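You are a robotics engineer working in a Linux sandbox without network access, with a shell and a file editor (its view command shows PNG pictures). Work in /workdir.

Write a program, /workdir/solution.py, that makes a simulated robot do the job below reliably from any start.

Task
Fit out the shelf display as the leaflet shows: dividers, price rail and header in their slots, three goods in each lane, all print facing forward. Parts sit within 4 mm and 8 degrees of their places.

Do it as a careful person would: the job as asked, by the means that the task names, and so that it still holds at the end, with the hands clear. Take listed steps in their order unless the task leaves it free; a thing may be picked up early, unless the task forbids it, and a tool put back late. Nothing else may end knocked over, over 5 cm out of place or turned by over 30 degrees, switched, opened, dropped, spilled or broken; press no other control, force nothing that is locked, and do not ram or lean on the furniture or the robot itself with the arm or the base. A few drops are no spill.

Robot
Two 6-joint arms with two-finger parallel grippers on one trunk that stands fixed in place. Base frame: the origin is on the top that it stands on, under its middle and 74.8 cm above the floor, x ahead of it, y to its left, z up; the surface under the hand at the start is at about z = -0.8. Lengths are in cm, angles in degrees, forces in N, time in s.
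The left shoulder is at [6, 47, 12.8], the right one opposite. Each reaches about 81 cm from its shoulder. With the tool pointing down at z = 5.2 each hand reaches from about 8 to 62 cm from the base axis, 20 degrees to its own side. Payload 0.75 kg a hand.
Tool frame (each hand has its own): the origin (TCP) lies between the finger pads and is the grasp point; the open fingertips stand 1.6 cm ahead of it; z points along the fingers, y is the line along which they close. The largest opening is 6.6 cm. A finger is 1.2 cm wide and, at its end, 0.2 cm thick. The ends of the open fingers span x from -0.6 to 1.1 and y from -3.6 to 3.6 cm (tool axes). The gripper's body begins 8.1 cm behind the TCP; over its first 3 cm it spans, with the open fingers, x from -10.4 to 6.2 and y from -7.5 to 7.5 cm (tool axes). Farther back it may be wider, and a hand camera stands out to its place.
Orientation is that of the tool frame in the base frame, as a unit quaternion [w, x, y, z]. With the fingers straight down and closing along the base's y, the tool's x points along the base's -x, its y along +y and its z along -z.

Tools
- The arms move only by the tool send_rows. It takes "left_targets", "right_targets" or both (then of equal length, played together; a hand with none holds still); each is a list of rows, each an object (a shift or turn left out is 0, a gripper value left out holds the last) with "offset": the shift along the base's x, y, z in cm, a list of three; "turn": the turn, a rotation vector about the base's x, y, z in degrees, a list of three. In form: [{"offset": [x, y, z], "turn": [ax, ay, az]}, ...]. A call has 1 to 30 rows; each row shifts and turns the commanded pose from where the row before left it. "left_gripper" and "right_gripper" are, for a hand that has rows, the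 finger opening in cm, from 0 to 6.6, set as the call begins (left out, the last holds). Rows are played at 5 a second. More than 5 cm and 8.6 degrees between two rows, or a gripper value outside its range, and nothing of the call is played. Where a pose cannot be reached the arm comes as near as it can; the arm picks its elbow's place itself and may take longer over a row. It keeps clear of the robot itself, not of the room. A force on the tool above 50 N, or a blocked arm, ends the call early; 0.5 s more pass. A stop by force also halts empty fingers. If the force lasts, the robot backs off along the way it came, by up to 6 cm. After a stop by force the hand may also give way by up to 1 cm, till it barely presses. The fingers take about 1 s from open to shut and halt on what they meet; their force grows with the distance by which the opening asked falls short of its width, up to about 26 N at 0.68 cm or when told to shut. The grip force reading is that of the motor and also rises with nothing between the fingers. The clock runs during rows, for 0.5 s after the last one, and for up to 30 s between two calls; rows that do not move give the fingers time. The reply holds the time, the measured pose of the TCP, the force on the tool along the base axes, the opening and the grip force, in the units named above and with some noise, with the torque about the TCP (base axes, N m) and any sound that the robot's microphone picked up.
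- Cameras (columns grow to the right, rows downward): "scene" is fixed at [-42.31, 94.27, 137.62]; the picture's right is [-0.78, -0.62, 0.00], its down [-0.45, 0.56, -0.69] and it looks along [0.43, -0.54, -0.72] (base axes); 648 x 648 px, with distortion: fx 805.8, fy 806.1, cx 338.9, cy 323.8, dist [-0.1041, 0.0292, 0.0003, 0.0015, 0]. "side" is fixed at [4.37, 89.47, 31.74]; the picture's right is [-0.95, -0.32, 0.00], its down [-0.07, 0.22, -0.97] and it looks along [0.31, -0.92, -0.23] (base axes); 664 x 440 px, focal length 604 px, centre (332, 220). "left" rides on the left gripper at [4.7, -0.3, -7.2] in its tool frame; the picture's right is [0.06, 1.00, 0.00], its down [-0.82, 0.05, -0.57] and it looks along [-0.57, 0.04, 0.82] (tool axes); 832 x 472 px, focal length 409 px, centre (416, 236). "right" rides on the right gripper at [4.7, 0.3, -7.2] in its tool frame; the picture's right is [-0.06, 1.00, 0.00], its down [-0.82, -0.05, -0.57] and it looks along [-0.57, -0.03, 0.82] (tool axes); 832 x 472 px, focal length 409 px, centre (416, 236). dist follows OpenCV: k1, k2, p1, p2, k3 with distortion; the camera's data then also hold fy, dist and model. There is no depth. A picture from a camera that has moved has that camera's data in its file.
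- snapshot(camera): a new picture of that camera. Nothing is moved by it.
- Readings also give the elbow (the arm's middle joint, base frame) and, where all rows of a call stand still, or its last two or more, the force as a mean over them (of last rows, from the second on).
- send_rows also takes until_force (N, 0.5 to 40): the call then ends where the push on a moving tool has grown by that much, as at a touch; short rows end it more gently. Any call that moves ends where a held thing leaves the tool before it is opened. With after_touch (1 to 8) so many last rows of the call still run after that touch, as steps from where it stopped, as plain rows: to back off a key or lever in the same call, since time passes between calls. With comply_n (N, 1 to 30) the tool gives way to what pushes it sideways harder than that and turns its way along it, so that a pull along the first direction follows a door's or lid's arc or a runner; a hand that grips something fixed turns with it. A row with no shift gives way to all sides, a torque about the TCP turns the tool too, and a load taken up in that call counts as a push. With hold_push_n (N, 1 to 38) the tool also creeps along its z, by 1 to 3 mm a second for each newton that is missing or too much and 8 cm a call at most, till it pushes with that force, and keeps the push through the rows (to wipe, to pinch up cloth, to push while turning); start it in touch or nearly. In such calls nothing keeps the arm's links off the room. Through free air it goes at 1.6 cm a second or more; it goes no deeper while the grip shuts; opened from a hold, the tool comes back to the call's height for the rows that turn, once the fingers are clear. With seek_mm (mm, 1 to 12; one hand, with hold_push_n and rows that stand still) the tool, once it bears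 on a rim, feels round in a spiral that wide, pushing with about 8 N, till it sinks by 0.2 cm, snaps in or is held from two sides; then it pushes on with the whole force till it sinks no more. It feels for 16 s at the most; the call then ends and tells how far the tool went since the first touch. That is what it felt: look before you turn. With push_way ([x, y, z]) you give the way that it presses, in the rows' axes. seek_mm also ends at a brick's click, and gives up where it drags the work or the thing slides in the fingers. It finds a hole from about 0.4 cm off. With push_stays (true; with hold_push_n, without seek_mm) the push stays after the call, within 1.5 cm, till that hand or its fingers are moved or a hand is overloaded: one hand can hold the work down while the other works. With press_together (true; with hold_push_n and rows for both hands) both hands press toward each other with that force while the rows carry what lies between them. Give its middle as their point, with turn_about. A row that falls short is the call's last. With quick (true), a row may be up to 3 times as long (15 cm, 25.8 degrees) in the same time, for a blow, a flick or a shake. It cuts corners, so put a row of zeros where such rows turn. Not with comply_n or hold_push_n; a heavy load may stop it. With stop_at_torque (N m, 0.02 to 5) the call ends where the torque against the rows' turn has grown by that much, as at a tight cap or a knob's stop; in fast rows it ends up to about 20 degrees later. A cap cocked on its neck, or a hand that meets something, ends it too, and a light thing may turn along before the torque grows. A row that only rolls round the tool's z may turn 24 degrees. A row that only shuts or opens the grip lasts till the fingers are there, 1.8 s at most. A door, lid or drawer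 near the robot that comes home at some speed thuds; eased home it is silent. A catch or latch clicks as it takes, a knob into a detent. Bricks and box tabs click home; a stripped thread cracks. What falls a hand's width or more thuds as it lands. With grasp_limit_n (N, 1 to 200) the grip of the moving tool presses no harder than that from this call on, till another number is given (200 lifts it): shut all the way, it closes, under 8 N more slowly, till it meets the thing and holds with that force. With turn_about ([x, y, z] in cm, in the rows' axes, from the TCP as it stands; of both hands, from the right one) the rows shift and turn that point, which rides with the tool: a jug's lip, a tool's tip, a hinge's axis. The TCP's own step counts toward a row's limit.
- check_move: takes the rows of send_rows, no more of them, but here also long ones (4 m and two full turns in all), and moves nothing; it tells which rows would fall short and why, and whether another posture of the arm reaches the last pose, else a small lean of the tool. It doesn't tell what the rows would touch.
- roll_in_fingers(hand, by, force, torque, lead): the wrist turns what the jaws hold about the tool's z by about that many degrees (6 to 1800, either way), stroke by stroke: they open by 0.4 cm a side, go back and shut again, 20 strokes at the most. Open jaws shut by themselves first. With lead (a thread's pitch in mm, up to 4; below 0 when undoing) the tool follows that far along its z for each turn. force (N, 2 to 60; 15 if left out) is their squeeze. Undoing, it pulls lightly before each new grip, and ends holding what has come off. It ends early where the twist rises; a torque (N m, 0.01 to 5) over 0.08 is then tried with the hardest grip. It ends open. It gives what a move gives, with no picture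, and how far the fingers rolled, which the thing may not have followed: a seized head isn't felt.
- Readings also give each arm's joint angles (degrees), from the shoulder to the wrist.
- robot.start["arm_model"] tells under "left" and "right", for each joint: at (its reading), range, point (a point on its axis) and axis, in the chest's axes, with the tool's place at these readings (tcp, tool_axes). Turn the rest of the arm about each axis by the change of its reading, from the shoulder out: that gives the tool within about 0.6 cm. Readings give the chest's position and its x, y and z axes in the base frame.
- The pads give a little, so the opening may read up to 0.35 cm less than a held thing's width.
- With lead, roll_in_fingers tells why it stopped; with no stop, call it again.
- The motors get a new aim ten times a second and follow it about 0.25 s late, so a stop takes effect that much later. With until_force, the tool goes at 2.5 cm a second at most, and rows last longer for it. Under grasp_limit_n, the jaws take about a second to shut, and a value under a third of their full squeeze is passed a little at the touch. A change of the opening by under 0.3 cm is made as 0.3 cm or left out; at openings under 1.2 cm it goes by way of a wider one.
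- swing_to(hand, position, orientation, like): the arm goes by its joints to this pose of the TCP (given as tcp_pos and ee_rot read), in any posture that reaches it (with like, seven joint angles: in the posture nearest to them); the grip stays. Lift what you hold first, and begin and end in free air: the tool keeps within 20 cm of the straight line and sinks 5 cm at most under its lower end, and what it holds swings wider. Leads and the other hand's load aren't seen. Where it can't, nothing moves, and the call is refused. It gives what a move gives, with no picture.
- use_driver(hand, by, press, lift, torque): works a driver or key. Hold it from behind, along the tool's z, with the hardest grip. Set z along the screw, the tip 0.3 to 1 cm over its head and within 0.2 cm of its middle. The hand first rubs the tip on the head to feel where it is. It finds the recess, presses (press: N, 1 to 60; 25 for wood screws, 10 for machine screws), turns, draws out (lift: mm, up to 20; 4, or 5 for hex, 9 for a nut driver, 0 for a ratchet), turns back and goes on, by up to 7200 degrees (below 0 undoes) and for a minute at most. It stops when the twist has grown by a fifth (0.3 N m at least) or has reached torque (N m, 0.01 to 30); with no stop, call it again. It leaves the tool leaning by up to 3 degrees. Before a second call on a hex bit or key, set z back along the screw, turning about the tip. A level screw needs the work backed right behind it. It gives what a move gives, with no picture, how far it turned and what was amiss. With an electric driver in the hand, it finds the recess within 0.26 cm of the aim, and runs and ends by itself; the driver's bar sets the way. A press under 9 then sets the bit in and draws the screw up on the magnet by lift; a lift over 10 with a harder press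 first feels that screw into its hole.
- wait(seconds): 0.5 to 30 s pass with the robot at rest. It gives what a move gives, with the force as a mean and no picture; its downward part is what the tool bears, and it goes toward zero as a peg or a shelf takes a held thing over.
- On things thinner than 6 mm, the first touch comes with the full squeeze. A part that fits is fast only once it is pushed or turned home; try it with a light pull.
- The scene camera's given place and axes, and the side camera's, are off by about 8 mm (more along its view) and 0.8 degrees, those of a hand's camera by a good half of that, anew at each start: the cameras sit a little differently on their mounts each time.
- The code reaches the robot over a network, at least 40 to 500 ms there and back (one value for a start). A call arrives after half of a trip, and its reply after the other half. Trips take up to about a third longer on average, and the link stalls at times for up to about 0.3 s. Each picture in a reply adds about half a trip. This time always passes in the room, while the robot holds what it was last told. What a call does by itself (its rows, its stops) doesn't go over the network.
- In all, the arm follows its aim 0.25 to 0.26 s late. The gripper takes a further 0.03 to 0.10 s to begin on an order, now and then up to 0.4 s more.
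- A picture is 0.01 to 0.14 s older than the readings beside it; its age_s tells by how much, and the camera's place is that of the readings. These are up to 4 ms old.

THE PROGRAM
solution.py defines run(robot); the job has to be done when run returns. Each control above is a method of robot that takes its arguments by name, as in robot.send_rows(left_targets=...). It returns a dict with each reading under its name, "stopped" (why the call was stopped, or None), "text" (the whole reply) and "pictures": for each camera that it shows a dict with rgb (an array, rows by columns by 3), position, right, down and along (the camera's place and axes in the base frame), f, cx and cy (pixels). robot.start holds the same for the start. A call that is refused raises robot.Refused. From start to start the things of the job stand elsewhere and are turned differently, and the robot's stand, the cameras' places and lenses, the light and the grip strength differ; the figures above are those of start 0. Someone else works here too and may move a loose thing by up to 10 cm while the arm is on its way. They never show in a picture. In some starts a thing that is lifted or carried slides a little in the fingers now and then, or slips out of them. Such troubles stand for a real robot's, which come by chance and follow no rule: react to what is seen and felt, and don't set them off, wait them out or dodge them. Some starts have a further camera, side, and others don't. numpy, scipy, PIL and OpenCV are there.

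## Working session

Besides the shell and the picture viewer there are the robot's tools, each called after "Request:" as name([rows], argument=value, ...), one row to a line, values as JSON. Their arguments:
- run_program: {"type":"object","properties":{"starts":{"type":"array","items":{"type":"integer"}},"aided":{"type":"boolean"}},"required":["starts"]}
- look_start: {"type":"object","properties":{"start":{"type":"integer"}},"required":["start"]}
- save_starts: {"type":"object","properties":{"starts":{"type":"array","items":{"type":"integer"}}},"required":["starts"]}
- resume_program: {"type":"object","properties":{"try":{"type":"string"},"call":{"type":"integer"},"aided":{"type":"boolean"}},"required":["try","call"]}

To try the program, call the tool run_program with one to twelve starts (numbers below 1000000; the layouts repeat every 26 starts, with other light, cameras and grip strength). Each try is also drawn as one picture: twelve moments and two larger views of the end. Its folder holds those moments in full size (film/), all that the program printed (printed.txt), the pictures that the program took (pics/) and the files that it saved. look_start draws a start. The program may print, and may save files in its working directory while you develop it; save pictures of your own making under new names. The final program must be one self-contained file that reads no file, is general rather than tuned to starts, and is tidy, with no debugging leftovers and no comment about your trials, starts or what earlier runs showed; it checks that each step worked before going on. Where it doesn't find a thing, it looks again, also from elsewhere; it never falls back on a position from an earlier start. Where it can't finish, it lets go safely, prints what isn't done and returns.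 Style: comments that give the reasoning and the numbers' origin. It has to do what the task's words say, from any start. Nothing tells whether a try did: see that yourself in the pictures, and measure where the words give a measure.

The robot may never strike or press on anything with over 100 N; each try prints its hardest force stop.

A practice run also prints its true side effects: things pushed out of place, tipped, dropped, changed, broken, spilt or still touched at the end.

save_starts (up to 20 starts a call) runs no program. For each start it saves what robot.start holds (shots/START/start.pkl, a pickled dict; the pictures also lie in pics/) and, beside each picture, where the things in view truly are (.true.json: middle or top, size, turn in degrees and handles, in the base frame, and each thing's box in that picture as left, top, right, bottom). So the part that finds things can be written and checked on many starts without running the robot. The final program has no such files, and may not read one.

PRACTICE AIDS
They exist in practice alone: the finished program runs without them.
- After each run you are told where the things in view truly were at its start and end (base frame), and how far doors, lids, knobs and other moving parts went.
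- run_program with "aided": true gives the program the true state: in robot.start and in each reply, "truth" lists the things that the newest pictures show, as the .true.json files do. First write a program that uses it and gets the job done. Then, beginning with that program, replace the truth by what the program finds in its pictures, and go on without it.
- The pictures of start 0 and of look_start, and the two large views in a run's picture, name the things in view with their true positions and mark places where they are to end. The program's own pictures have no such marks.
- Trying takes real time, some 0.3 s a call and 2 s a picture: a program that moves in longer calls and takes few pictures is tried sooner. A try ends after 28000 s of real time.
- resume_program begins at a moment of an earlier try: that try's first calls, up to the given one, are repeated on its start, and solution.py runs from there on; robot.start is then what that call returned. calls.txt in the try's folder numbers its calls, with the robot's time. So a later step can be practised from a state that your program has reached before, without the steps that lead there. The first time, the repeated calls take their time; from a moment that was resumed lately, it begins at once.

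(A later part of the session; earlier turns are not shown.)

Request:
run_program(starts=[20,3,8,14,17,23], aided=true)

```text
start 20: the program ran to its end; ended at 3179 s after 1188 calls; force stops 0; side effects: sd pads was dropped, not set down; sd pads was dropped, not set down; sd soap was dropped, not set down; picture: runs/053_start20/film.png
truly, at the start (base frame, cm): shelf divider middle [26.3, 29.8, 2.7], turned -3.0 degrees; shelf divider middle [26.1, 26.0, 2.7], turned -3.0 degrees; shelf divider middle [26.0, 22.2, 2.7], turned -3.0 degrees; shelf divider middle [25.8, 18.3, 2.7], turned -3.0 degrees; price rail middle [38.8, 23.4, 1.7], turned -93.0 degrees; header board middle [43.3, 23.2, 9.4], turned -93.0 degrees; dish soap bottle middle [46.6, -52.8, 6.1], turned 104.0 degrees; dish soap bottle middle [15.2, -31.8, 6.1], turned -54.0 degrees; dish soap bottle middle [37.0, -32.6, 6.1], turned -136.0 degrees; scouring powder can middle [15.5, -11.2, 5.1], turned -115.0 degrees; scouring powder can middle [20.0, -23.6, 5.1], turned 52.0 degrees; scouring powder can middle [46.2, -42.9, 5.1], turned 43.0 degrees; soap pad box middle [38.0, -20.2, 4.1], turned -9.0 degrees; soap pad box middle [30.5, -20.4, 4.1], turned 2.0 degrees; soap pad box middle [26.8, -37.2, 4.1], turned -124.0 degrees; leaflet middle [54.3, -13.2, 13.2], turned -91.0 degrees
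truly, at the end (base frame, cm): shelf divider middle [30.6, 4.2, 2.7], turned -3.0 degrees; shelf divider middle [30.3, -2.1, 2.7], turned -3.0 degrees; shelf divider middle [29.9, -8.3, 2.7], turned -3.0 degrees; shelf divider middle [29.7, -14.8, 2.7], turned -3.0 degrees; price rail middle [22.4, -4.8, 1.7], turned -93.0 degrees; header board middle [38.5, -5.6, 9.4], turned -93.0 degrees; dish soap bottle middle [30.5, 1.2, 7.6], turned -93.0 degrees; dish soap bottle middle [25.5, 1.3, 7.6], turned -93.0 degrees; dish soap bottle middle [35.4, 0.7, 7.6], turned -92.0 degrees; scouring powder can middle [35.0, -5.4, 6.6], turned -93.0 degrees; scouring powder can middle [25.2, -5.0, 6.6], turned -93.0 degrees; scouring powder can middle [30.1, -5.3, 6.6], turned -93.0 degrees; soap pad box middle [34.8, -11.7, 5.6], turned -93.0 degrees; soap pad box middle [25.0, -11.2, 5.6], turned -93.0 degrees; soap pad box middle [30.0, -11.5, 5.6], turned -93.0 degrees; leaflet middle [54.3, -13.2, 13.2], turned -91.0 degrees

start 3: the program ran to its end; ended at 3296 s after 1290 calls; force stops 0; side effects: sd soap was dropped, not set down; sd powder was dropped, not set down; sd pads was dropped, not set down; picture: runs/053_start3/film.png
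truly, at the start (base frame, cm): shelf divider middle [25.9, 37.6, 3.5], turned 5.0 degrees; shelf divider middle [26.2, 33.5, 3.5], turned 5.0 degrees; shelf divider middle [26.6, 29.4, 3.5], turned 5.0 degrees; shelf divider middle [26.9, 25.2, 3.5], turned 5.0 degrees; price rail middle [38.9, 32.5, 2.3], turned -85.0 degrees; header board middle [43.8, 32.9, 10.8], turned -85.0 degrees; dish soap bottle middle [30.1, -39.7, 7.2], turned 22.0 degrees; dish soap bottle middle [18.6, -32.7, 7.2], turned 168.0 degrees; dish soap bottle middle [25.1, -23.5, 7.2], turned -139.0 degrees; scouring powder can middle [12.8, -2.8, 6.0], turned 63.0 degrees; scouring powder can middle [35.0, -18.1, 6.0], turned 138.0 degrees; scouring powder can middle [44.6, -17.6, 6.0], turned 58.0 degrees; soap pad box middle [43.4, -39.8, 5.0], turned -13.0 degrees; soap pad box middle [20.1, -14.4, 5.0], turned 56.0 degrees; soap pad box middle [52.7, -33.8, 5.0], turned -7.0 degrees; leaflet middle [59.5, 2.1, 12.9], turned -85.0 degrees
truly, at the end (base frame, cm): shelf divider middle [33.5, 13.2, 3.5], turned 5.0 degrees; shelf divider middle [34.0, 6.4, 3.5], turned 5.0 degrees; shelf divider middle [34.6, -0.1, 3.5], turned 5.0 degrees; shelf divider middle [35.2, -7.5, 3.5], turned 5.0 degrees; price rail middle [25.9, 2.3, 2.3], turned -85.0 degrees; header board middle [43.8, 32.9, 10.8], turned -85.0 degrees; dish soap bottle middle [30.1, -39.7, 7.2], turned 22.0 degrees; dish soap bottle middle [33.7, 9.9, 8.8], turned -85.0 degrees; dish soap bottle middle [39.1, 10.1, 8.8], turned -85.0 degrees; scouring powder can middle [34.2, 3.1, 7.7], turned -84.0 degrees; scouring powder can middle [39.7, 3.5, 7.7], turned -85.0 degrees; scouring powder can middle [44.6, -17.6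, 6.0], turned 58.0 degrees; soap pad box middle [29.1, -3.0, 8.2], turned -85.0 degrees; soap pad box middle [40.1, -3.2, 6.6], turned -86.0 degrees; soap pad box middle [34.8, -3.8, 6.6], turned -84.0 degrees

start 8: the program ran to its end; ended at 3391 s after 1495 calls; force stops 0; side effects: sd pads was dropped, not set down; sd powder was dropped, not set down; sd soap was dropped, not set down; picture: runs/053_start8/film.png
truly, at the start (base frame, cm): shelf divider middle [23.0, 34.4, 2.5], turned 11.0 degrees; shelf divider middle [23.7, 30.7, 2.5], turned 11.0 degrees; shelf divider middle [24.4, 27.0, 2.5], turned 11.0 degrees; shelf divider middle [25.2, 23.2, 2.5], turned 11.0 degrees; price rail middle [36.6, 31.2, 1.4], turned -79.0 degrees; header board middle [41.1, 32.1, 9.2], turned -79.0 degrees; dish soap bottle middle [40.4, -16.6, 5.8], turned -95.0 degrees; dish soap bottle middle [48.5, -47.8, 5.8], turned 52.0 degrees; dish soap bottle middle [32.7, -27.6, 5.8], turned 25.0 degrees; scouring powder can middle [11.7, -19.5, 4.8], turned -175.0 degrees; scouring powder can middle [22.7, -19.7, 4.8], turned 168.0 degrees; scouring powder can middle [17.9, -8.6, 4.8], turned 151.0 degrees; soap pad box middle [60.5, -26.1, 3.8], turned -79.0 degrees; soap pad box middle [30.8, -20.2, 3.8], turned -35.0 degrees; soap pad box middle [40.2, -26.2, 3.8], turned 63.0 degrees; leaflet middle [60.1, 3.2, 13.4], turned -79.0 degrees
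truly, at the end (base frame, cm): shelf divider middle [33.2, 10.9, 2.5], turned 11.0 degrees; shelf divider middle [36.7, -7.8, 2.5], turned 11.0 degrees; shelf divider middle [34.3, 4.7, 2.5], turned 11.0 degrees; shelf divider middle [35.6, -1.8, 2.5], turned 11.0 degrees; price rail middle [27.3, -0.1, 1.4], turned -79.0 degrees; header board middle [41.1, 32.1, 9.2], turned -79.0 degrees; dish soap bottle middle [34.1, 1.8, 2.8], turned -66.0 degrees; dish soap bottle middle [48.5, -47.8, 5.8], turned 52.0 degrees; dish soap bottle middle [38.5, 8.8, 7.4], turned -78.0 degrees; scouring powder can middle [11.7, -19.5, 4.8], turned -175.0 degrees; scouring powder can middle [13.6, 2.4, 4.8], turned -174.0 degrees; scouring powder can middle [17.9, -8.6, 4.8], turned 151.0 degrees; soap pad box middle [60.5, -26.1, 3.8], turned -79.0 degrees; soap pad box middle [32.7, -25.3, 3.8], turned -120.0 degrees; soap pad box middle [40.9, -3.7, 5.4], turned -79.0 degrees

start 14: the program ran to its end; ended at 2079 s after 900 calls; force stops 0; side effects: none; picture: runs/053_start14/film.png
truly, at the start (base frame, cm): shelf divider middle [30.7, 28.4, 2.9], turned 1.0 degrees; shelf divider middle [30.7, 24.4, 2.9], turned 1.0 degrees; shelf divider middle [30.8, 20.4, 2.9], turned 1.0 degrees; shelf divider middle [30.9, 16.5, 2.9], turned 1.0 degrees; price rail middle [43.4, 22.7, 1.8], turned -89.0 degrees; header board middle [48.1, 22.7, 9.9], turned -89.0 degrees; dish soap bottle middle [45.8, -30.3, 6.5], turned -154.0 degrees; dish soap bottle middle [20.0, -44.0, 6.5], turned 88.0 degrees; dish soap bottle middle [42.9, -50.7, 6.5], turned 13.0 degrees; scouring powder can middle [5.2, -30.2, 5.4], turned -101.0 degrees; scouring powder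 can middle [34.4, -34.4, 5.4], turned 22.0 degrees; scouring powder can middle [15.5, -18.2, 5.4], turned -161.0 degrees; soap pad box middle [24.5, -8.2, 4.4], turned -6.0 degrees; soap pad box middle [19.5, -29.6, 4.4], turned 2.0 degrees; soap pad box middle [33.1, -46.0, 4.4], turned 136.0 degrees; leaflet middle [61.9, -9.0, 13.7], turned -89.0 degrees
truly, at the end (base frame, cm): shelf divider middle [36.7, 3.3, 2.9], turned 1.0 degrees; shelf divider middle [37.0, -16.3, 2.9], turned 1.0 degrees; shelf divider middle [36.9, -9.7, 2.9], turned 1.0 degrees; shelf divider middle [36.8, -3.2, 2.9], turned 1.0 degrees; price rail middle [28.8, -6.6, 1.8], turned -89.0 degrees; header board middle [45.2, -6.3, 9.9], turned -89.0 degrees; dish soap bottle middle [36.6, 0.1, 8.0], turned -89.0 degrees; dish soap bottle middle [31.6, 0.1, 8.0], turned -90.0 degrees; dish soap bottle middle [41.8, 0.2, 8.0], turned -88.0 degrees; scouring powder can middle [31.8, -6.4, 7.0], turned -89.0 degrees; scouring powder can middle [41.9, -6.4, 7.0], turned -89.0 degrees; scouring powder can middle [36.9, -6.3, 7.0], turned -89.0 degrees; soap pad box middle [31.8, -13.0, 6.0], turned -89.0 degrees; soap pad box middle [42.0, -12.9, 6.0], turned -89.0 degrees; soap pad box middle [37.0, -13.1, 6.0], turned -89.0 degrees; leaflet middle [61.9, -9.0, 13.7], turned -89.0 degrees

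start 17: the program ran to its end; ended at 2300 s after 969 calls; force stops 0; side effects: none; picture: runs/053_start17/film.png
truly, at the start (base frame, cm): shelf divider middle [34.6, 23.2, 3.2], turned -13.0 degrees; shelf divider middle [33.7, 19.5, 3.2], turned -13.0 degrees; shelf divider middle [32.9, 15.7, 3.2], turned -13.0 degrees; shelf divider middle [32.0, 12.0, 3.2], turned -13.0 degrees; price rail middle [45.7, 14.7, 2.2], turned -103.0 degrees; header board middle [50.2, 13.7, 10.0], turned -103.0 degrees; dish soap bottle middle [17.5, -14.2, 6.7], turned 96.0 degrees; dish soap bottle middle [27.1, -32.8, 6.7], turned -134.0 degrees; dish soap bottle middle [-2.1, -18.2, 6.7], turned -157.0 degrees; scouring powder can middle [17.9, -22.4, 5.6], turned 163.0 degrees; scouring powder can middle [12.3, -58.7, 5.6], turned 131.0 degrees; scouring powder can middle [-4.6, -28.3, 5.6], turned 60.0 degrees; soap pad box middle [20.3, 0.2, 4.6], turned 67.0 degrees; soap pad box middle [47.0, -41.2, 4.6], turned -75.0 degrees; soap pad box middle [38.5, -58.3, 4.6], turned 85.0 degrees; leaflet middle [57.5, -16.2, 13.0], turned -103.0 degrees
truly, at the end (base frame, cm): shelf divider middle [34.3, -2.7, 3.2], turned -13.0 degrees; shelf divider middle [30.0, -21.1, 3.2], turned -13.0 degrees; shelf divider middle [31.5, -15.0, 3.2], turned -13.0 degrees; shelf divider middle [32.9, -8.8, 3.2], turned -13.0 degrees; price rail middle [24.6, -10.1, 2.2], turned -103.0 degrees; header board middle [40.3, -13.7, 10.0], turned -103.0 degrees; dish soap bottle middle [33.6, -5.6, 8.2], turned -104.0 degrees; dish soap bottle middle [38.4, -6.7, 8.2], turned -103.0 degrees; dish soap bottle middle [28.7, -4.6, 8.2], turned -102.0 degrees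; scouring powder can middle [37.2, -13.0, 7.1], turned -104.0 degrees; scouring powder can middle [27.3, -10.8, 7.1], turned -103.0 degrees; scouring powder can middle [32.2, -11.9, 7.1], turned -103.0 degrees; soap pad box middle [25.7, -16.9, 6.2], turned -103.0 degrees; soap pad box middle [35.7, -19.0, 6.2], turned -103.0 degrees; soap pad box middle [30.7, -18.0, 6.2], turned -103.0 degrees; leaflet middle [57.5, -16.2, 13.0], turned -103.0 degrees

start 23: the program ran to its end; ended at 2580 s after 1006 calls; force stops 0; side effects: none; picture: runs/053_start23/film.png
truly, at the start (base frame, cm): shelf divider middle [31.0, 36.4, 2.4], turned 3.0 degrees; shelf divider middle [31.3, 32.7, 2.4], turned 3.0 degrees; shelf divider middle [31.5, 29.0, 2.4], turned 3.0 degrees; shelf divider middle [31.7, 25.3, 2.4], turned 3.0 degrees; price rail middle [44.1, 31.6, 1.4], turned -87.0 degrees; header board middle [48.6, 31.9, 8.9], turned -87.0 degrees; dish soap bottle middle [24.7, -44.9, 5.7], turned -74.0 degrees; dish soap bottle middle [9.6, -9.6, 5.7], turned -128.0 degrees; dish soap bottle middle [42.5, -35.7, 5.7], turned 44.0 degrees; scouring powder can middle [21.4, -8.8, 4.7], turned 115.0 degrees; scouring powder can middle [59.7, -32.4, 4.7], turned 157.0 degrees; scouring powder can middle [42.8, -23.7, 4.7], turned 121.0 degrees; soap pad box middle [21.5, 9.0, 3.8], turned -174.0 degrees; soap pad box middle [34.0, -15.2, 3.8], turned 61.0 degrees; soap pad box middle [30.8, -33.6, 3.8], turned 68.0 degrees; leaflet middle [62.5, -1.6, 11.9], turned -84.0 degrees
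truly, at the end (base frame, cm): shelf divider middle [38.0, 11.4, 2.4], turned 3.0 degrees; shelf divider middle [38.4, 5.3, 2.4], turned 3.0 degrees; shelf divider middle [38.8, -0.8, 2.4], turned 3.0 degrees; shelf divider middle [39.2, -6.9, 2.4], turned 3.0 degrees; price rail middle [31.1, 1.8, 1.4], turned -87.0 degrees; header board middle [46.4, 2.7, 8.9], turned -87.0 degrees; dish soap bottle middle [33.4, 8.0, 7.2], turned -86.0 degrees; dish soap bottle middle [38.3, 8.2, 7.2], turned -86.0 degrees; dish soap bottle middle [42.9, 8.6, 7.2], turned -86.0 degrees; scouring powder can middle [38.5, 2.3, 6.2], turned -86.0 degrees; scouring powder can middle [33.8, 2.2, 6.2], turned -86.0 degrees; scouring powder can middle [43.3, 2.5, 6.2], turned -86.0 degrees; soap pad box middle [43.6, -3.6, 5.2], turned -87.0 degrees; soap pad box middle [39.0, -3.7, 5.2], turned -86.0 degrees; soap pad box middle [34.2, -4.0, 5.2], turned -87.0 degrees
```

```bash
cd /workdir/dev; python3 jd.py 053 2>&1 | cut -c1-200; grep -H -E "WOULD LOSE|DIVCHECK|^DROP|Stopped" /workdir/runs/053_*/out.txt | cut -c1-230; cat seg.sh
```

```text
== 053_start3 FAIL  ['calls 1290']
    SB dev drop [378, 536, 1029] 
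    SB there is no way to get a box to its place [1064, 1073, 1084, 1097] 21
    note 377 heard: thud 3
== 053_start8 FAIL  ['calls 1495']
    SB dev drop [417, 576, 695] 
    SB a can is not where it was [441] 
    SB the left arm stopped: stopped in row 6 (left hand): the held [469] 
    SB something holds the right hand up [567] 
    SB there is no way to get a box to its place [784] 
    SB there is no way to get a bottle to its place [1272, 1352, 1362, 1372] 16
    note 416 heard: thud 3
    note 469  (left hand): the held thing left the tool 1
== 053_start14 DONE worst can10:0.17 can13:0.16 bot9:0.14[0.07 0.15 0.05] ang 1(bot) ['calls 900']
    SB dev drop [556, 705] 
    note 555 heard: thud 2
== 053_start17 DONE worst box11:0.26 box5:0.22 can7:0.20[-0.26 -0.02  0.02] ang 2(hea) ['calls 969']
    SB dev drop [406, 478, 733] 
    note 405 heard: thud 2
== 053_start20 DONE worst hea14:0.24 box8:0.17 div0:0.16[ 0.24  0.02 -0.  ] ang 6(div) ['calls 1188']
    SB a box has moved [320, 376] 
    SB dev drop [344, 410, 456] 
    SB the right arm stopped: stopped in row 12 (right hand): the h [580] 
    note 343 heard: thud 4
    note 580  (right hand): the held thing left the tool 1
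== 053_start23 DONE worst can13:0.27 box11:0.16 bot9:0.16[-0.04  0.27  0.04] ang 1(bot) ['calls 1006']
    SB dev drop [308, 351, 401] 
    note 307 heard: thud 3
/workdir/runs/053_start14/out.txt:DROP 555 can<17.83 -15.87 16.03 h-60.5 l2.6> <-19.66 -8.88 16.65 h-61.6 l2.6>
/workdir/runs/053_start14/out.txt:DROP 704 can<25.18 -14.12 21.40 h-0.4 l1.2> <-12.27 -7.27 22.03 h-1.4 l1.2>
/workdir/runs/053_start17/out.txt:DROP 405 can<18.04 -22.39 13.06 h-108.2 l0.5> <-11.50 -13.11 13.30 h-95.0 l0.5>
/workdir/runs/053_start17/out.txt:DROP 477 box<28.43 -17.94 11.62 h-13.5 l0.5> <-2.39 -6.41 11.87 h-0.4 l0.5>
/workdir/runs/053_start17/out.txt:DROP 732 can<26.22 -10.96 9.45 h-13.5 l0.6> <-6.12 -0.11 9.70 h-0.4 l0.6>
/workdir/runs/053_start20/out.txt:DROP 343 box<35.81 -16.75 15.56 h52.1 l0.1> <6.53 -11.37 16.32 h54.5 l0.1>
/workdir/runs/053_start20/out.txt:DROP 409 box<14.32 -16.32 12.42 h74.7 l0.1> <-14.96 -11.87 13.18 h77.1 l0.1>
/workdir/runs/053_start20/out.txt:DROP 455 bottle<28.51 -8.49 16.70 h15.1 l0.6> <-1.12 -3.44 17.45 h17.5 l0.6>
/workdir/runs/053_start23/out.txt:DROP 307 box<35.01 -26.56 18.53 h94.1 l6.5> <-5.63 -28.37 19.47 h90.9 l6.5>
/workdir/runs/053_start23/out.txt:DROP 350 bottle<40.90 -27.16 15.00 h158.6 l0.4> <0.22 -29.30 15.95 h155.4 l0.4>
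/workdir/runs/053_start23/out.txt:DROP 400 can<26.67 -5.52 15.32 h-7.1 l0.5> <-12.78 -6.89 16.26 h-10.3 l0.5>
/workdir/runs/053_start3/out.txt:DROP 377 bottle<29.46 7.64 17.39 h19.9 l0.2> <-4.49 4.75 17.60 h15.0 l0.2>
/workdir/runs/053_start3/out.txt:DROP 535 can<34.87 0.32 19.07 h18.2 l1.0> <0.27 -3.02 19.29 h13.3 l1.0>
/workdir/runs/053_start3/out.txt:DROP 1028 box<27.81 -4.80 17.99 h7.1 l0.5> <-7.20 -7.51 18.20 h2.2 l0.5>
/workdir/runs/053_start3/out.txt:Stopped, as there is no way to get a box to its place. Not in place: 1 x box, 1 x bottle, 1 x can, 1 x header
/workdir/runs/053_start8/out.txt:DROP 416 can<36.77 -4.04 20.86 h41.6 l18.1> <0.53 -5.93 21.85 h30.5 l18.1>
/workdir/runs/053_start8/out.txt:DROP 575 box<33.91 -4.89 11.37 h10.8 l0.2> <-2.44 -6.21 12.36 h-0.3 l0.2>
/workdir/runs/053_start8/out.txt:DROP 694 bottle<32.81 5.90 15.69 h10.6 l0.6> <-1.44 4.58 16.68 h-0.5 l0.6>
/workdir/runs/053_start8/out.txt:Stopped, as there is no way to get a bottle to its place. Not in place: 3 x can, 2 x box, 2 x bottle, 1 x header
#!/bin/bash
# seg.sh RUN a b [regex] [width]
awk -v a=$2 -v b=$3 '{split($1,p,"-"); if(p[2]>=a && p[2]<=b && p[1]>=a)print}' /workdir/runs/$1/out.txt | sed -E "s/ #\([0-9, ]*\)//g; s/ -> None//; s/ +/ /g; s/_left/L/g; s/_right/R/g" | grep -E "${4:-.}" | cut -c1-${5:-180}
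```

View /workdir/runs/053_start3/film.png

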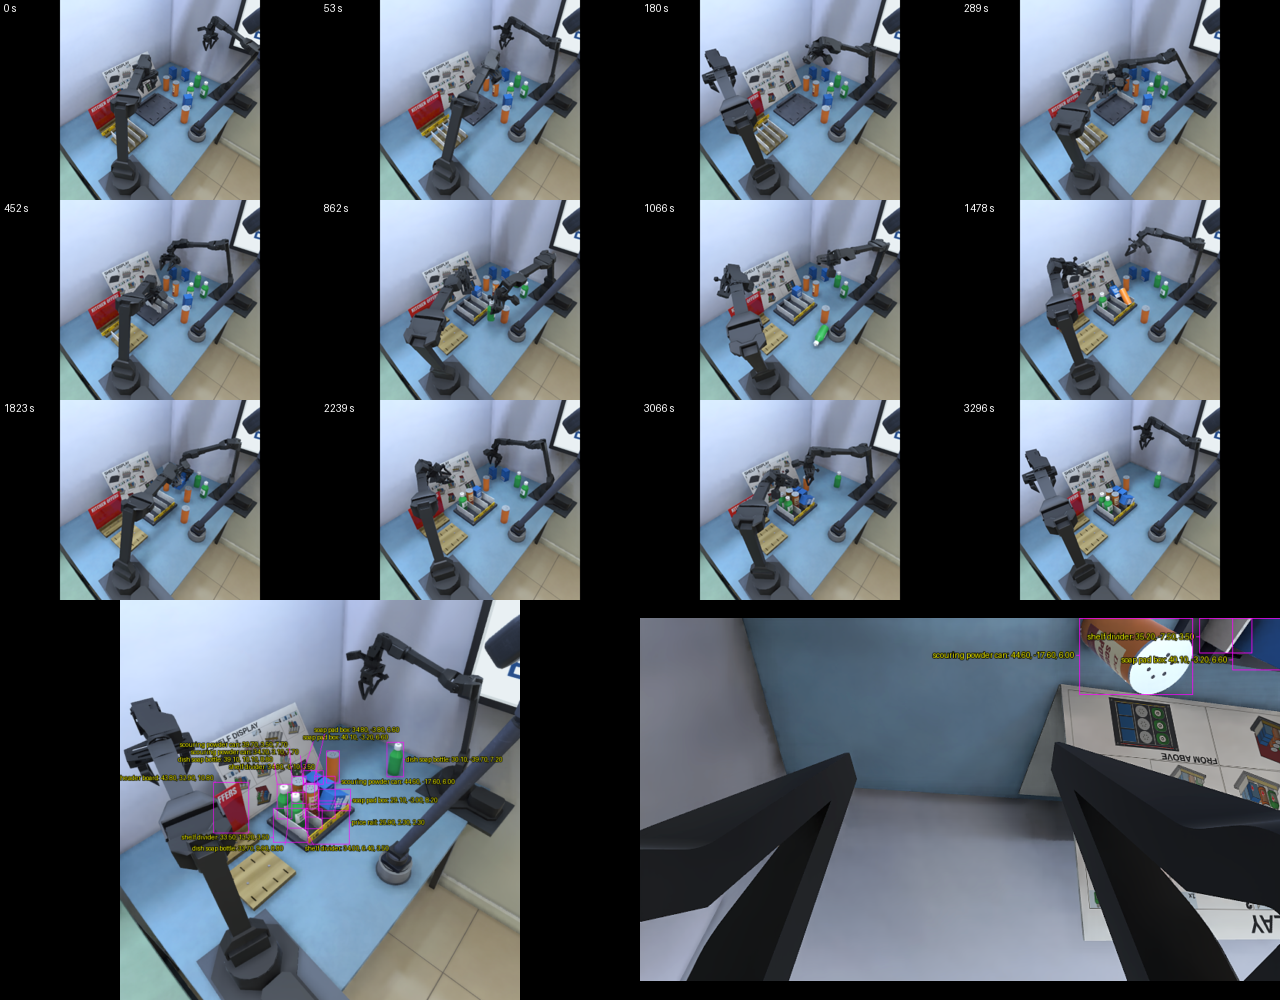

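```bash
cd /workdir/dev; ./seg.sh 053_start3 1020 1100 . 170 | head -70; cat src/j_plan.py
```

```text
1020-1020 fit box<43.62 -39.57 -0.15 h75.4 l0.0> [1020R] [35] -> 0.527 <43.66 -39.49 -0.15 h76.3 l0.0> 
1023-1024 close_on box<43.66 -39.49 -0.15 h76.3 l0.0> [right,<0.47 0.00 8.20 h0.0 l170.0>,5.395,0.000] 
1024-1026 rise right 
1026-1026 choose box <29.62 -3.98 1.45 h4.9 l0.0> -> box<43.30 -39.48 17.02 h77.2 l0.4> 
1026-1026 plan box<43.30 -39.48 17.02 h77.2 l0.4> <29.62 -3.98 1.45 h4.9 l0.0> -> [4.467,[right,<0.49 0.00 8.31 h0.0 l170.0>,5.395,0.000],None,None] 
1026-1026 plan box<43.30 -39.48 17.02 h77.2 l0.4> <29.62 -3.98 1.45 h4.9 l0.0> -> [4.467,[right,<0.49 0.00 8.31 h0.0 l170.0>,5.395,0.000],None,None] 
1026-1026 roomiest box<43.30 -39.48 17.02 h77.2 l0.4> <29.62 -3.98 1.45 h4.9 l0.0> -> <29.72 -3.98 1.45 h4.9 l0.0> 
1026-1029 come_over right <28.23 -4.11 9.75 h4.9 l170.0> -> !! Setback('dev drop') 
1026-1029 bring right <29.62 -3.98 1.45 h4.9 l0.0> <27.73 -4.15 8.95 h4.9 l0.0> -> !! Setback('dev drop') 
1026-1029 set_down right <29.62 -3.98 1.45 h4.9 l0.0> -> !! Setback('dev drop') 
1026-1029 convey box<43.30 -39.48 17.02 h77.2 l0.4> <29.62 -3.98 1.45 h4.9 l0.0> -> !! Setback('dev drop') 
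1026-1029 advance [box,-5.130,-6.600,0,0] -> !! Setback('dev drop') 
1030-1030 rise left 
1030-1030 rise right 
1029-1030 recover 
1030-1032 look left [18,34] -> [1032L] 
1032-1037 look left [18,34] -> [1037L] 
1037-1037 locate price rail<25.96 2.59 1.52 h4.8 l0.5> [1032L,1037L] [34] -> [0.607,0.461,-0.000,True] <26.10 2.59 1.58 h5.1 l0.9> 
1037-1037 locate box<34.76 -3.53 1.45 h5.3 l0.0> [1032L,1037L] [34] -> [0.523,0.518,-0.074,True] <34.98 -3.43 1.50 h6.0 l0.0> 
1037-1037 locate bottle<33.77 10.26 1.61 h6.8 l0.0> [1032L,1037L] [32] -> [0.460,0.189,0.160,True] <33.84 10.23 1.63 h6.3 l0.0> 
1037-1037 locate can<34.27 3.42 1.59 h4.7 l0.0> [1032L,1037L] [34] -> [0.618,0.133,-0.029,True] <34.27 3.43 1.61 h4.8 l0.0> 
1030-1037 inspect price rail<25.96 2.59 1.52 h4.8 l0.5> (0.6s)
1037-1040 look right [18,34] -> [1040R] 
1040-1042 look right [18,34] -> [1042R] 
1042-1042 locate box<34.76 -3.53 1.45 h5.3 l0.0> [1040R,1042R] [34] -> [0.371,0.546,-0.029,True] <34.91 -3.57 1.44 h6.1 l0.0> 
1042-1042 locate can<34.27 3.42 1.59 h4.7 l0.0> [1040R,1042R] [34] -> [0.469,0.234,0.063,True] <34.31 3.31 1.55 h4.7 l0.0> 
1042-1042 locate box<40.30 -2.97 1.56 h5.5 l0.0> [1040R,1042R] [34] -> [0.554,0.568,0.008,True] <40.22 -3.09 1.54 h4.7 l0.0> 
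1037-1042 inspect box<34.76 -3.53 1.45 h5.3 l0.0> 
1042-1044 look left [18,34] -> [1044L] 
1044-1046 look left [18,34] -> [1046L] 
1046-1046 locate can<34.27 3.42 1.59 h4.7 l0.0> [1044L,1046L] [34] -> [0.602,0.140,0.013,True] <34.20 3.43 1.60 h5.7 l0.0> 
1046-1046 locate box<34.91 -3.57 1.44 h6.1 l0.0> [1044L,1046L] [34] -> [0.429,0.473,-0.041,True] <34.81 -3.39 1.46 h6.2 l0.0> 
1046-1046 locate bottle<33.77 10.26 1.61 h6.8 l0.0> [1044L,1046L] [32] -> [0.519,0.427,0.075,True] <33.75 10.21 1.57 h6.4 l0.0> 
1046-1046 locate bottle<39.12 10.42 1.52 h7.8 l0.0> [1044L,1046L] [32] -> [0.578,0.317,0.011,True] <39.11 10.45 1.53 h7.5 l0.0> 
1046-1046 locate box<40.30 -2.97 1.56 h5.5 l0.0> [1044L,1046L] [34] -> [0.523,0.391,0.006,True] <40.13 -2.85 1.54 h5.0 l0.0> 
1042-1046 inspect can<34.27 3.42 1.59 h4.7 l0.0> (0.6s)
1046-1048 look right [26,42] -> [1048R] 
1048-1050 look right [26,42] -> [1050R] 
1050-1053 look right [26,42] -> [1053R] 
1053-1055 look left [26,42] -> [1055L] 
1055-1055 likely_poses box [[-22.241,7.759],[-22.335,7.665]] True -> 
1055-1055 locate box<30.79 -0.35 14.45 h174.1 l167.4> [1048R,1050R,1053R,1055L] [35] -> [0.275,0.544,0.020,False] <30.35 -0.90 3.70 h177.6 l11.6> (1.2s)
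1055-1055 locate box<30.35 -0.90 3.70 h177.6 l11.6> [1048R,1050R,1053R,1055L] [35] -> [0.268,0.541,0.021,False] <30.39 -0.96 3.71 h175.9 l12.3> 
1055-1055 locate box<30.43 -2.79 4.33 h-105.4 l14.6> [1048R,1050R,1053R,1055L] [35] -> [0.261,0.542,0.022,False] <30.33 -0.96 3.76 h175.9 l12.0> (1.1s)
1055-1055 locate box<30.33 -0.96 3.76 h175.9 l12.0> [1048R,1050R,1053R,1055L] [35] -> [0.263,0.566,0.010,False] <30.78 -0.99 2.76 h179.8 l14.2> 
1055-1055 make_out box<30.31 -0.75 15.06 h-168.7 l168.9> [1048R,1050R,1053R,1055L] -> False (3.5s)
1055-1055 locate box<29.82 -6.19 9.02 h-11.6 l116.0> [1048R,1050R,1053R,1055L] [35] -> [0.205,0.478,-0.005,False] <29.15 2.80 5.49 h-163.2 l71.9> (1.1s)
1055-1055 locate box<29.15 2.80 5.49 h-163.2 l71.9> [1048R,1050R,1053R,1055L] [35] -> [0.197,0.488,-0.004,False] <29.14 2.96 5.77 h-163.3 l73.7> 
1055-1055 locate box<28.93 1.28 10.26 h21.7 l116.0> [1048R,1050R,1053R,1055L] [35] -> [0.584,0.597,0.089,True] <29.96 -7.21 5.41 h4.2 l58.1> (1.2s)
1055-1055 locate box<29.96 -7.21 5.41 h4.2 l58.1> [1048R,1050R,1053R,1055L] [35] -> [0.585,0.603,0.088,True] <29.99 -7.20 5.42 h3.6 l58.4> 
1055-1055 make_out box<30.21 -8.83 2.16 h-7.2 l68.6> [1048R,1050R,1053R,1055L] -> True (3.6s)
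1055-1055 discover box [[-22.241,7.759],[-22.335,7.665]] [1048R,1050R,1053R,1055L] (8.1s)
1046-1055 search [box] [[-22.241,7.759],[-22.335,7.665]] [] 3 -> [1048R,1050R,1053R,1055L] (8.5s)
1046-1055 track_down [divider,price rail,header,box,can,bottle] (8.5s)
1030-1055 catch_up (10.1s)
1055-1055 error divider<35.29 -7.05 1.38 h94.8 l0.2> [divider,0,-9.900,0,90] -> 0.352 
1055-1055 error divider<34.62 -0.06 1.39 h95.0 l0.2> [divider,0,-3.300,0,90] -> 0.148 
1055-1055 error divider<34.08 6.74 1.52 h95.0 l0.9> [divider,0,3.300,0,90] -> 0.130 
1055-1055 error divider<33.53 13.51 1.49 h95.1 l0.1> [divider,0,9.900,0,90] -> 0.184 
1055-1055 error price rail<26.10 2.59 1.58 h5.1 l0.9> [price rail,-8.096,0,0,0] -> 0.353 
1055-1055 error bottle<39.12 10.42 1.52 h7.8 l0.0> [bottle,5.130,6.600,0,0] -> 0.442 
1055-1055 error box<40.30 -2.97 1.56 h5.5 l0.0> [box,5.130,-6.600,0,0] -> 0.330 
1055-1055 error can<39.69 3.82 1.50 h2.9 l0.0> [can,5.130,0.000,0,0] -> 0.253 
1055-1055 error box<34.91 -3.57 1.44 h6.1 l0.0> [box,0.000,-6.600,0,0] -> 0.151 
1055-1055 error bottle<33.77 10.26 1.61 h6.8 l0.0> [bottle,0.000,6.600,0,0] -> 0.405 
1055-1055 error can<34.20 3.43 1.60 h5.7 l0.0> [can,0.000,0.000,0,0] -> 0.516 
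1055-1055 choose box <29.62 -3.98 1.45 h4.9 l0.0> -> box<29.99 -7.20 5.42 h3.6 l58.4> 
1055-1057 look right [18,34] -> [1057R] 
1057-1060 look right [18,34] -> [1060R] 
1060-1060 locate box<29.99 -7.20 5.42 h3.6 l58.4> [1057R,1060R] [35] -> [0.683,0.574,0.094,True] <29.57 -7.18 5.50 h5.6 l57.2> (0.7s)


# ---------------------------------------------------------------------------
# Choosing grips. Where no one grip serves both for taking a part and for putting
# it in place, goods are set down and taken anew, and panels change hands in the air.
# ---------------------------------------------------------------------------

RISES = np.array([0, 4.5, 8, 12, 17.0])  # out of a slot, over a divider, and at last over all goods
BACK_OFF = 5.5  # takes the fingertips well clear of a panel
AJAR = 2.7  # how much wider than a grip the fingers count while a panel changes hands, with a cm to spare
# Costs only rank the choices: a hand tilted by 50 degrees costs 1, and so do 3 mm of room or a metre's way.
RELAY_COST = 3.0  # as much as a hand tilted by 60 degrees at both ends

Grip = namedtuple("Grip", "arm grasp width cost")  # `grasp` is the tool's pose in the part's frame
Plan = namedtuple("Plan", "cost first station second", defaults=(np.inf, None, None, None))


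def by_rim(thing, grip):
    return thing.kind in PANELS and grip.width > 1


def cheapest_first(costs):
    return np.argsort(costs)[:np.isfinite(costs).sum()]


def posture_costs(arm, tools, required, solids, gaps, strict=True):
    """What each column of tool poses costs the arm; infinite unless the first `required` poses can be had."""
    joints = arm.joints_for(tools, passes=1)
    reach = joint_room(joints)
    usable = np.flatnonzero((reach[:required] > 3 * strict).all(0))
    room = np.full(tools.shape[1], -1.0)
    if len(usable):
        room[usable] = arm.room(joints[:2, usable], solids, gaps[usable]).min(0) + 0.25 * (not strict)
    # Tilted with its camera on top, the hand still sees what it takes, so that way is the cheaper.
    tilt = (180 - lean(tools[0])) / np.where(tools[0, :, Z, X] > 0, 50, 28)
    costs = tilt**2 + 0.3 / np.maximum(room, 0.05) + 4 / np.maximum(reach[0], 1) + 0.6 * (reach < 2).sum(0)
    return np.where(room > 0.05, costs, np.inf)


class Planner:
    def __init__(self, scene):
        self.scene, self.random = scene, np.random.default_rng(1)
        self.failures = []  # arms and tool poses that have led to a setback

    def costs(self, thing, grips, poses, in_air=False, strict=True):
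        """What it costs to take or leave the thing with each grip, at one pose or at one for each."""
        scene, costs = self.scene, np.full(len(grips), np.inf)
        arms, grasps, widths, _ = map(np.array, zip(*grips))
        tools = poses @ grasps
        askew = np.abs(tools[:, Z, Y]) * (not in_air)  # beside a thing that rests, the pads had best be level
        # Whatever else stands between the fingertips would be pinched and lifted too.
        span = place(tools, TIP + np.multiply.outer(widths, np.linspace([0, -0.5, 0], [0, 0.5, 0], 9)))
        usable = (askew < 0.6) & (room_among(scene.parts(thing), span, 0.2) > 0)
        for arm in scene.arms:
            own = usable & (arms == arm)
            if own.any() and in_air:
                solids = [solid.grown(MARGIN) for solid in scene.obstacles(thing) + scene.goods_layer]
                way = tools[own] @ shift(z=-np.array([[0], [BACK_OFF]]))
                costs[own] = posture_costs(arm, way, 2, solids, widths[own] + 4)
            elif own.any():
                way, required = shift(z=RISES[:, None]) @ tools[own], 2 if thing.kind is HEADER else 3
                costs[own] = posture_costs(arm, way, required, scene.obstacles(thing), widths[own] + 0.8, strict)
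        for arm, tool in self.failures:
            costs += 1.5 * (arms == arm) * np.exp(-(stride(tools, tool) / 12)**2)
        return costs + 5 * askew

    def carrying(self, grips, starts, ends):
        """What it costs to carry the thing between these poses with each grip."""
        arms, grasps, _, _ = map(np.array, zip(*grips))
        costs = np.zeros(len(grips))
        for arm in set(arms):
            own = arms == arm
            costs[own] = travel(*(arm.joints_for((poses @ grasps)[own], passes=0) for poses in (starts, ends))) / 100
        return np.nan_to_num(costs**2, nan=np.inf)

    def grips(self, thing, pose, standing=True):
        """All grips on the thing, and what they cost with it at this pose."""
        every = [Grip(arm, *each) for each in thing.grasps(standing) for arm in self.scene.arms]
        return every, self.costs(thing, every, pose) + [grip.cost for grip in every]

    def first_grips(self, thing, standing=True):
        if holder := self.scene.holder(thing):
            return [holder.grip_used._replace(grasp=inverse(holder.hold))], np.zeros(1)
        return self.grips(thing, thing.pose, standing)

    def plan(self, thing, goal):
        """The best way to get the thing to `goal`, from where it rests or as it is held."""
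        if thing.kind in GOODS and room_among(self.scene.parts(thing), thing.points(200, goal), 0) < -0.5:
            return Plan()
        plan = self.cheapest(thing, goal)
        if np.isfinite(plan.cost) or not thing.fallen:
            return plan
        return self.lay_over(thing, goal) if thing.kind in GOODS else self.pass_on(thing)

    def pass_on(self, panel):
        """A way to get one end of a fallen panel into the other hand, which can then give it back by its top."""
        firsts, taking = self.first_grips(panel)
        taker = self.scene.other(firsts[taking.argmin()].arm)
        seconds = [grip for each in panel.grasps() if not by_rim(panel, grip := Grip(taker, *each))]
        onward = np.array([5 * RELAY_COST - abs(origin(grip.grasp)[Y]) for grip in seconds])
        return self.relay(panel, None, firsts, taking, seconds, onward)

    def lay_over(self, good, goal):
        """A way to lay a fallen good down in the open, so that it can be stood up from there."""
        firsts, taking = self.first_grips(good, standing=False)
        if not np.isfinite(taking).any():
            return Plan()
        spots, costs = self.free_spots(good, 2000)
        chosen = self.random.choice(cheapest_first(taking), len(spots))
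        firsts = [firsts[k] for k in chosen]
        # It comes to lie with the pads level, on one or the other of the two sides that they leave free.
        spins = np.array([np.degrees(np.arctan2(*grip.grasp[:2, Y])) for grip in firsts])
        depths = good.kind.blocks[0, 2:4] @ [np.cos(np.radians(spins))**2, np.sin(np.radians(spins))**2]
        stations = (spots @ shift(z=depths * good.scale) @ turn(Y, self.random.choice([-90, 90], len(spots)))
                    @ turn(Z, spins) @ inverse(good.middle))
        costs += (RELAY_COST + taking[chosen] + self.costs(good, firsts, stations)
                  + self.carrying(firsts, good.pose, stations))
        costs[room_among(self.scene.screens(good), good.outline(stations), 0) < MARGIN] = np.inf
        best, laid = Plan(), copy.copy(good)
        for k in cheapest_first(costs)[:8]:
            laid.pose = stations[k]
            onward = self.cheapest(laid, goal)
            if costs[k] + onward.cost < best.cost:
                best = Plan(costs[k] + onward.cost, firsts[k], stations[k], onward.first)
        return best

    def cheapest(self, thing, goal):
        """The cheapest way with one grip, or with one change of grips."""
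        # A panel goes into its slots best from an upright hand at its middle.
        care = 3 if thing.kind in PANELS else 1
        firsts, taking = self.first_grips(thing)
        every, leaving = self.grips(thing, goal)
        leaving *= care
        if self.scene.holder(thing):
            direct = care * (firsts[0].cost + self.costs(thing, firsts, goal, strict=False))
        else:
            direct = taking + leaving
        # A good that lies is first stood up in the open, as it may swivel in the fingers on the way.
        direct += np.inf if thing.fallen and lean(thing.pose) > 30 else self.carrying(firsts, thing.pose, goal)
        best = Plan(direct.min(), firsts[direct.argmin()])
        if best.cost > taking.min() + leaving.min() + RELAY_COST:
            best = min(best, self.relay(thing, goal, firsts, taking, every, leaving), key=lambda plan: plan.cost)
        return best

    def relay(self, thing, goal, firsts, taking, seconds, leaving):
        """The cheapest of many random ways to change from one of the first grips to one of the second.

        `taking` and `leaving` are what these grips cost; the way on to `goal` counts too, if there is one.
        """
        in_air, count = thing.kind in PANELS, 2500
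        rows, columns = cheapest_first(taking)[:80], cheapest_first(leaving)[:80]
        firsts, seconds = [firsts[k] for k in rows], [seconds[k] for k in columns]
        pairs = taking[rows, None] + leaving[columns]
        if in_air:
            arms, grasps, widths, _ = map(np.array, zip(*seconds))
            balls = hand_balls(grasps, widths + AJAR)
            for row, first in zip(pairs, firsts):
                giver = hand_solids(first.grasp, first.width + AJAR)
                row[(arms == first.arm) | (room_among(giver, *balls) < 0.8)] = np.inf
        if not np.isfinite(pairs).any():
            return Plan()
        odds = np.exp((pairs.min() - pairs.ravel()) / 1.5)
        row, column = np.divmod(self.random.choice(pairs.size, count, p=odds / odds.sum()), len(seconds))
        stations, costs = self.meeting_places(thing, count) if in_air else self.free_spots(thing, count)
        costs += RELAY_COST + pairs[row, column]
        for grips, chosen, end in ((firsts, row, thing.pose), (seconds, column, goal)):
            if (alive := np.isfinite(costs)).any():
                some = [grips[k] for k in chosen[alive]]
                costs[alive] += (0.5 * self.costs(thing, some, stations[alive], in_air)
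                                 + (0 if end is None else self.carrying(some, stations[alive], end)))
        for k in cheapest_first(costs):
            plan = Plan(costs[k], firsts[row[k]], stations[k], seconds[column[k]])
            if not in_air or arms_apart(plan):
                return plan
        return Plan()

    def blocker(self, thing, goal, spares):
        """The good that has to get out of the thing's way first, or None. `spares` are also moved for mere ease."""
        scene, things, cost = self.scene, self.scene.things, self.plan(thing, goal).cost
        if cost < 3 * RELAY_COST:
            return None
        goods = [good for good in (spares if np.isfinite(cost) else things) if good.kind in GOODS and good is not thing]
        try:
            for good in sorted(goods, key=lambda good: min(apart(good.pose, thing.pose), apart(good.pose, goal)))[:6]:
                scene.things = [other for other in scene.things if other is not good]
                if self.plan(thing, goal).cost + 1.5 * RELAY_COST < cost:
                    return good
            return None
        finally:
            scene.things = things

    def siding(self, good, *places):
        """A free spot for the good, out of the way of work at these places."""
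        spots, costs = self.free_spots(good, 300)
        costs += sum(np.maximum(20 - apart(spots, each), 0) for each in places)
        return min(spots[np.argsort(costs)[:40:5]], key=lambda spot: self.plan(good, spot).cost)

    def clearing(self, load):
        """A pose of the upright hand from which the load can be lowered onto a free spot, however it hangs."""
        (spots, costs), (grips, _) = self.free_spots(load, 300), self.first_grips(load)
        hanging = turn(Y, 180) @ inverse(grips[0].grasp)
        poses, grips = spots @ shift(z=2 - load.outline(hanging)[:, Z].min()) @ hanging, grips * len(spots)
        costs += self.costs(load, grips, poses) + self.carrying(grips, load.pose, poses)
        return poses[costs.argmin()] @ grips[0].grasp

    def meeting_places(self, panel, count):
        """Random poses in the air at which the panel may change hands, and their costs."""
        scene, uniform = self.scene, self.random.uniform
        poses = (scene.bench @ shift(uniform(-18, 4, count), uniform(-22, 26, count), uniform(18, 30, count))
                 @ turn(Z, uniform(0, 360, count)) @ turn(X, uniform(-35, 35, count)))
        if panel.fallen:  # a hand on its rim is square to one on its faces, so they share the tilt
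            poses = poses @ turn(Y, uniform(-70, 70, count))
        balls = panel.balls(np.eye(4))
        room = room_among(scene.obstacles(panel) + scene.goods_layer, place(poses, balls[:, :3]), balls[:, 3])
        return poses, np.where(room > MARGIN + 0.5, (lean(poses) / 40)**2, np.inf)

    def free_spots(self, thing, count):
        """Random poses on the table that have room for the thing, and their costs."""
        scene, uniform = self.scene, self.random.uniform
        spots = scene.bench @ shift(uniform(-30, 12, 4 * count), uniform(-40, 30, 4 * count))
        # A good's corners reach 3.5 cm from its axis, and the fingers 1.5 cm more.
        room = room_among(scene.screens(thing), place(spots, [[0, 0, 1], [0, 0, 8], [0, 0, 15]]), 5)
        best = np.argsort(-room)[:count]
        poses = spots[best] @ turn(Z, uniform(0, 360, count))
        return poses, np.where(room[best] > 0, apart(poses, scene.bench) / 30 - room[best] / FAR + 1, np.inf)


def arms_apart(plan):
    """Whether the arms keep clear of each other while a panel changes hands."""
    giver, taker = plan.first.arm, plan.second.arm
    joints = [grip.arm.joints_for(plan.station @ grip.grasp @ shift(z=-np.array([0, BACK_OFF]))) for grip in plan[1::2]]
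    gaps = plan.first.width + AJAR, plan.second.width + AJAR
    return all(taker.room(joints[1], giver.solids(posture, gaps[0]), gaps[1]).min() > 0.7 for posture in joints[0])
```

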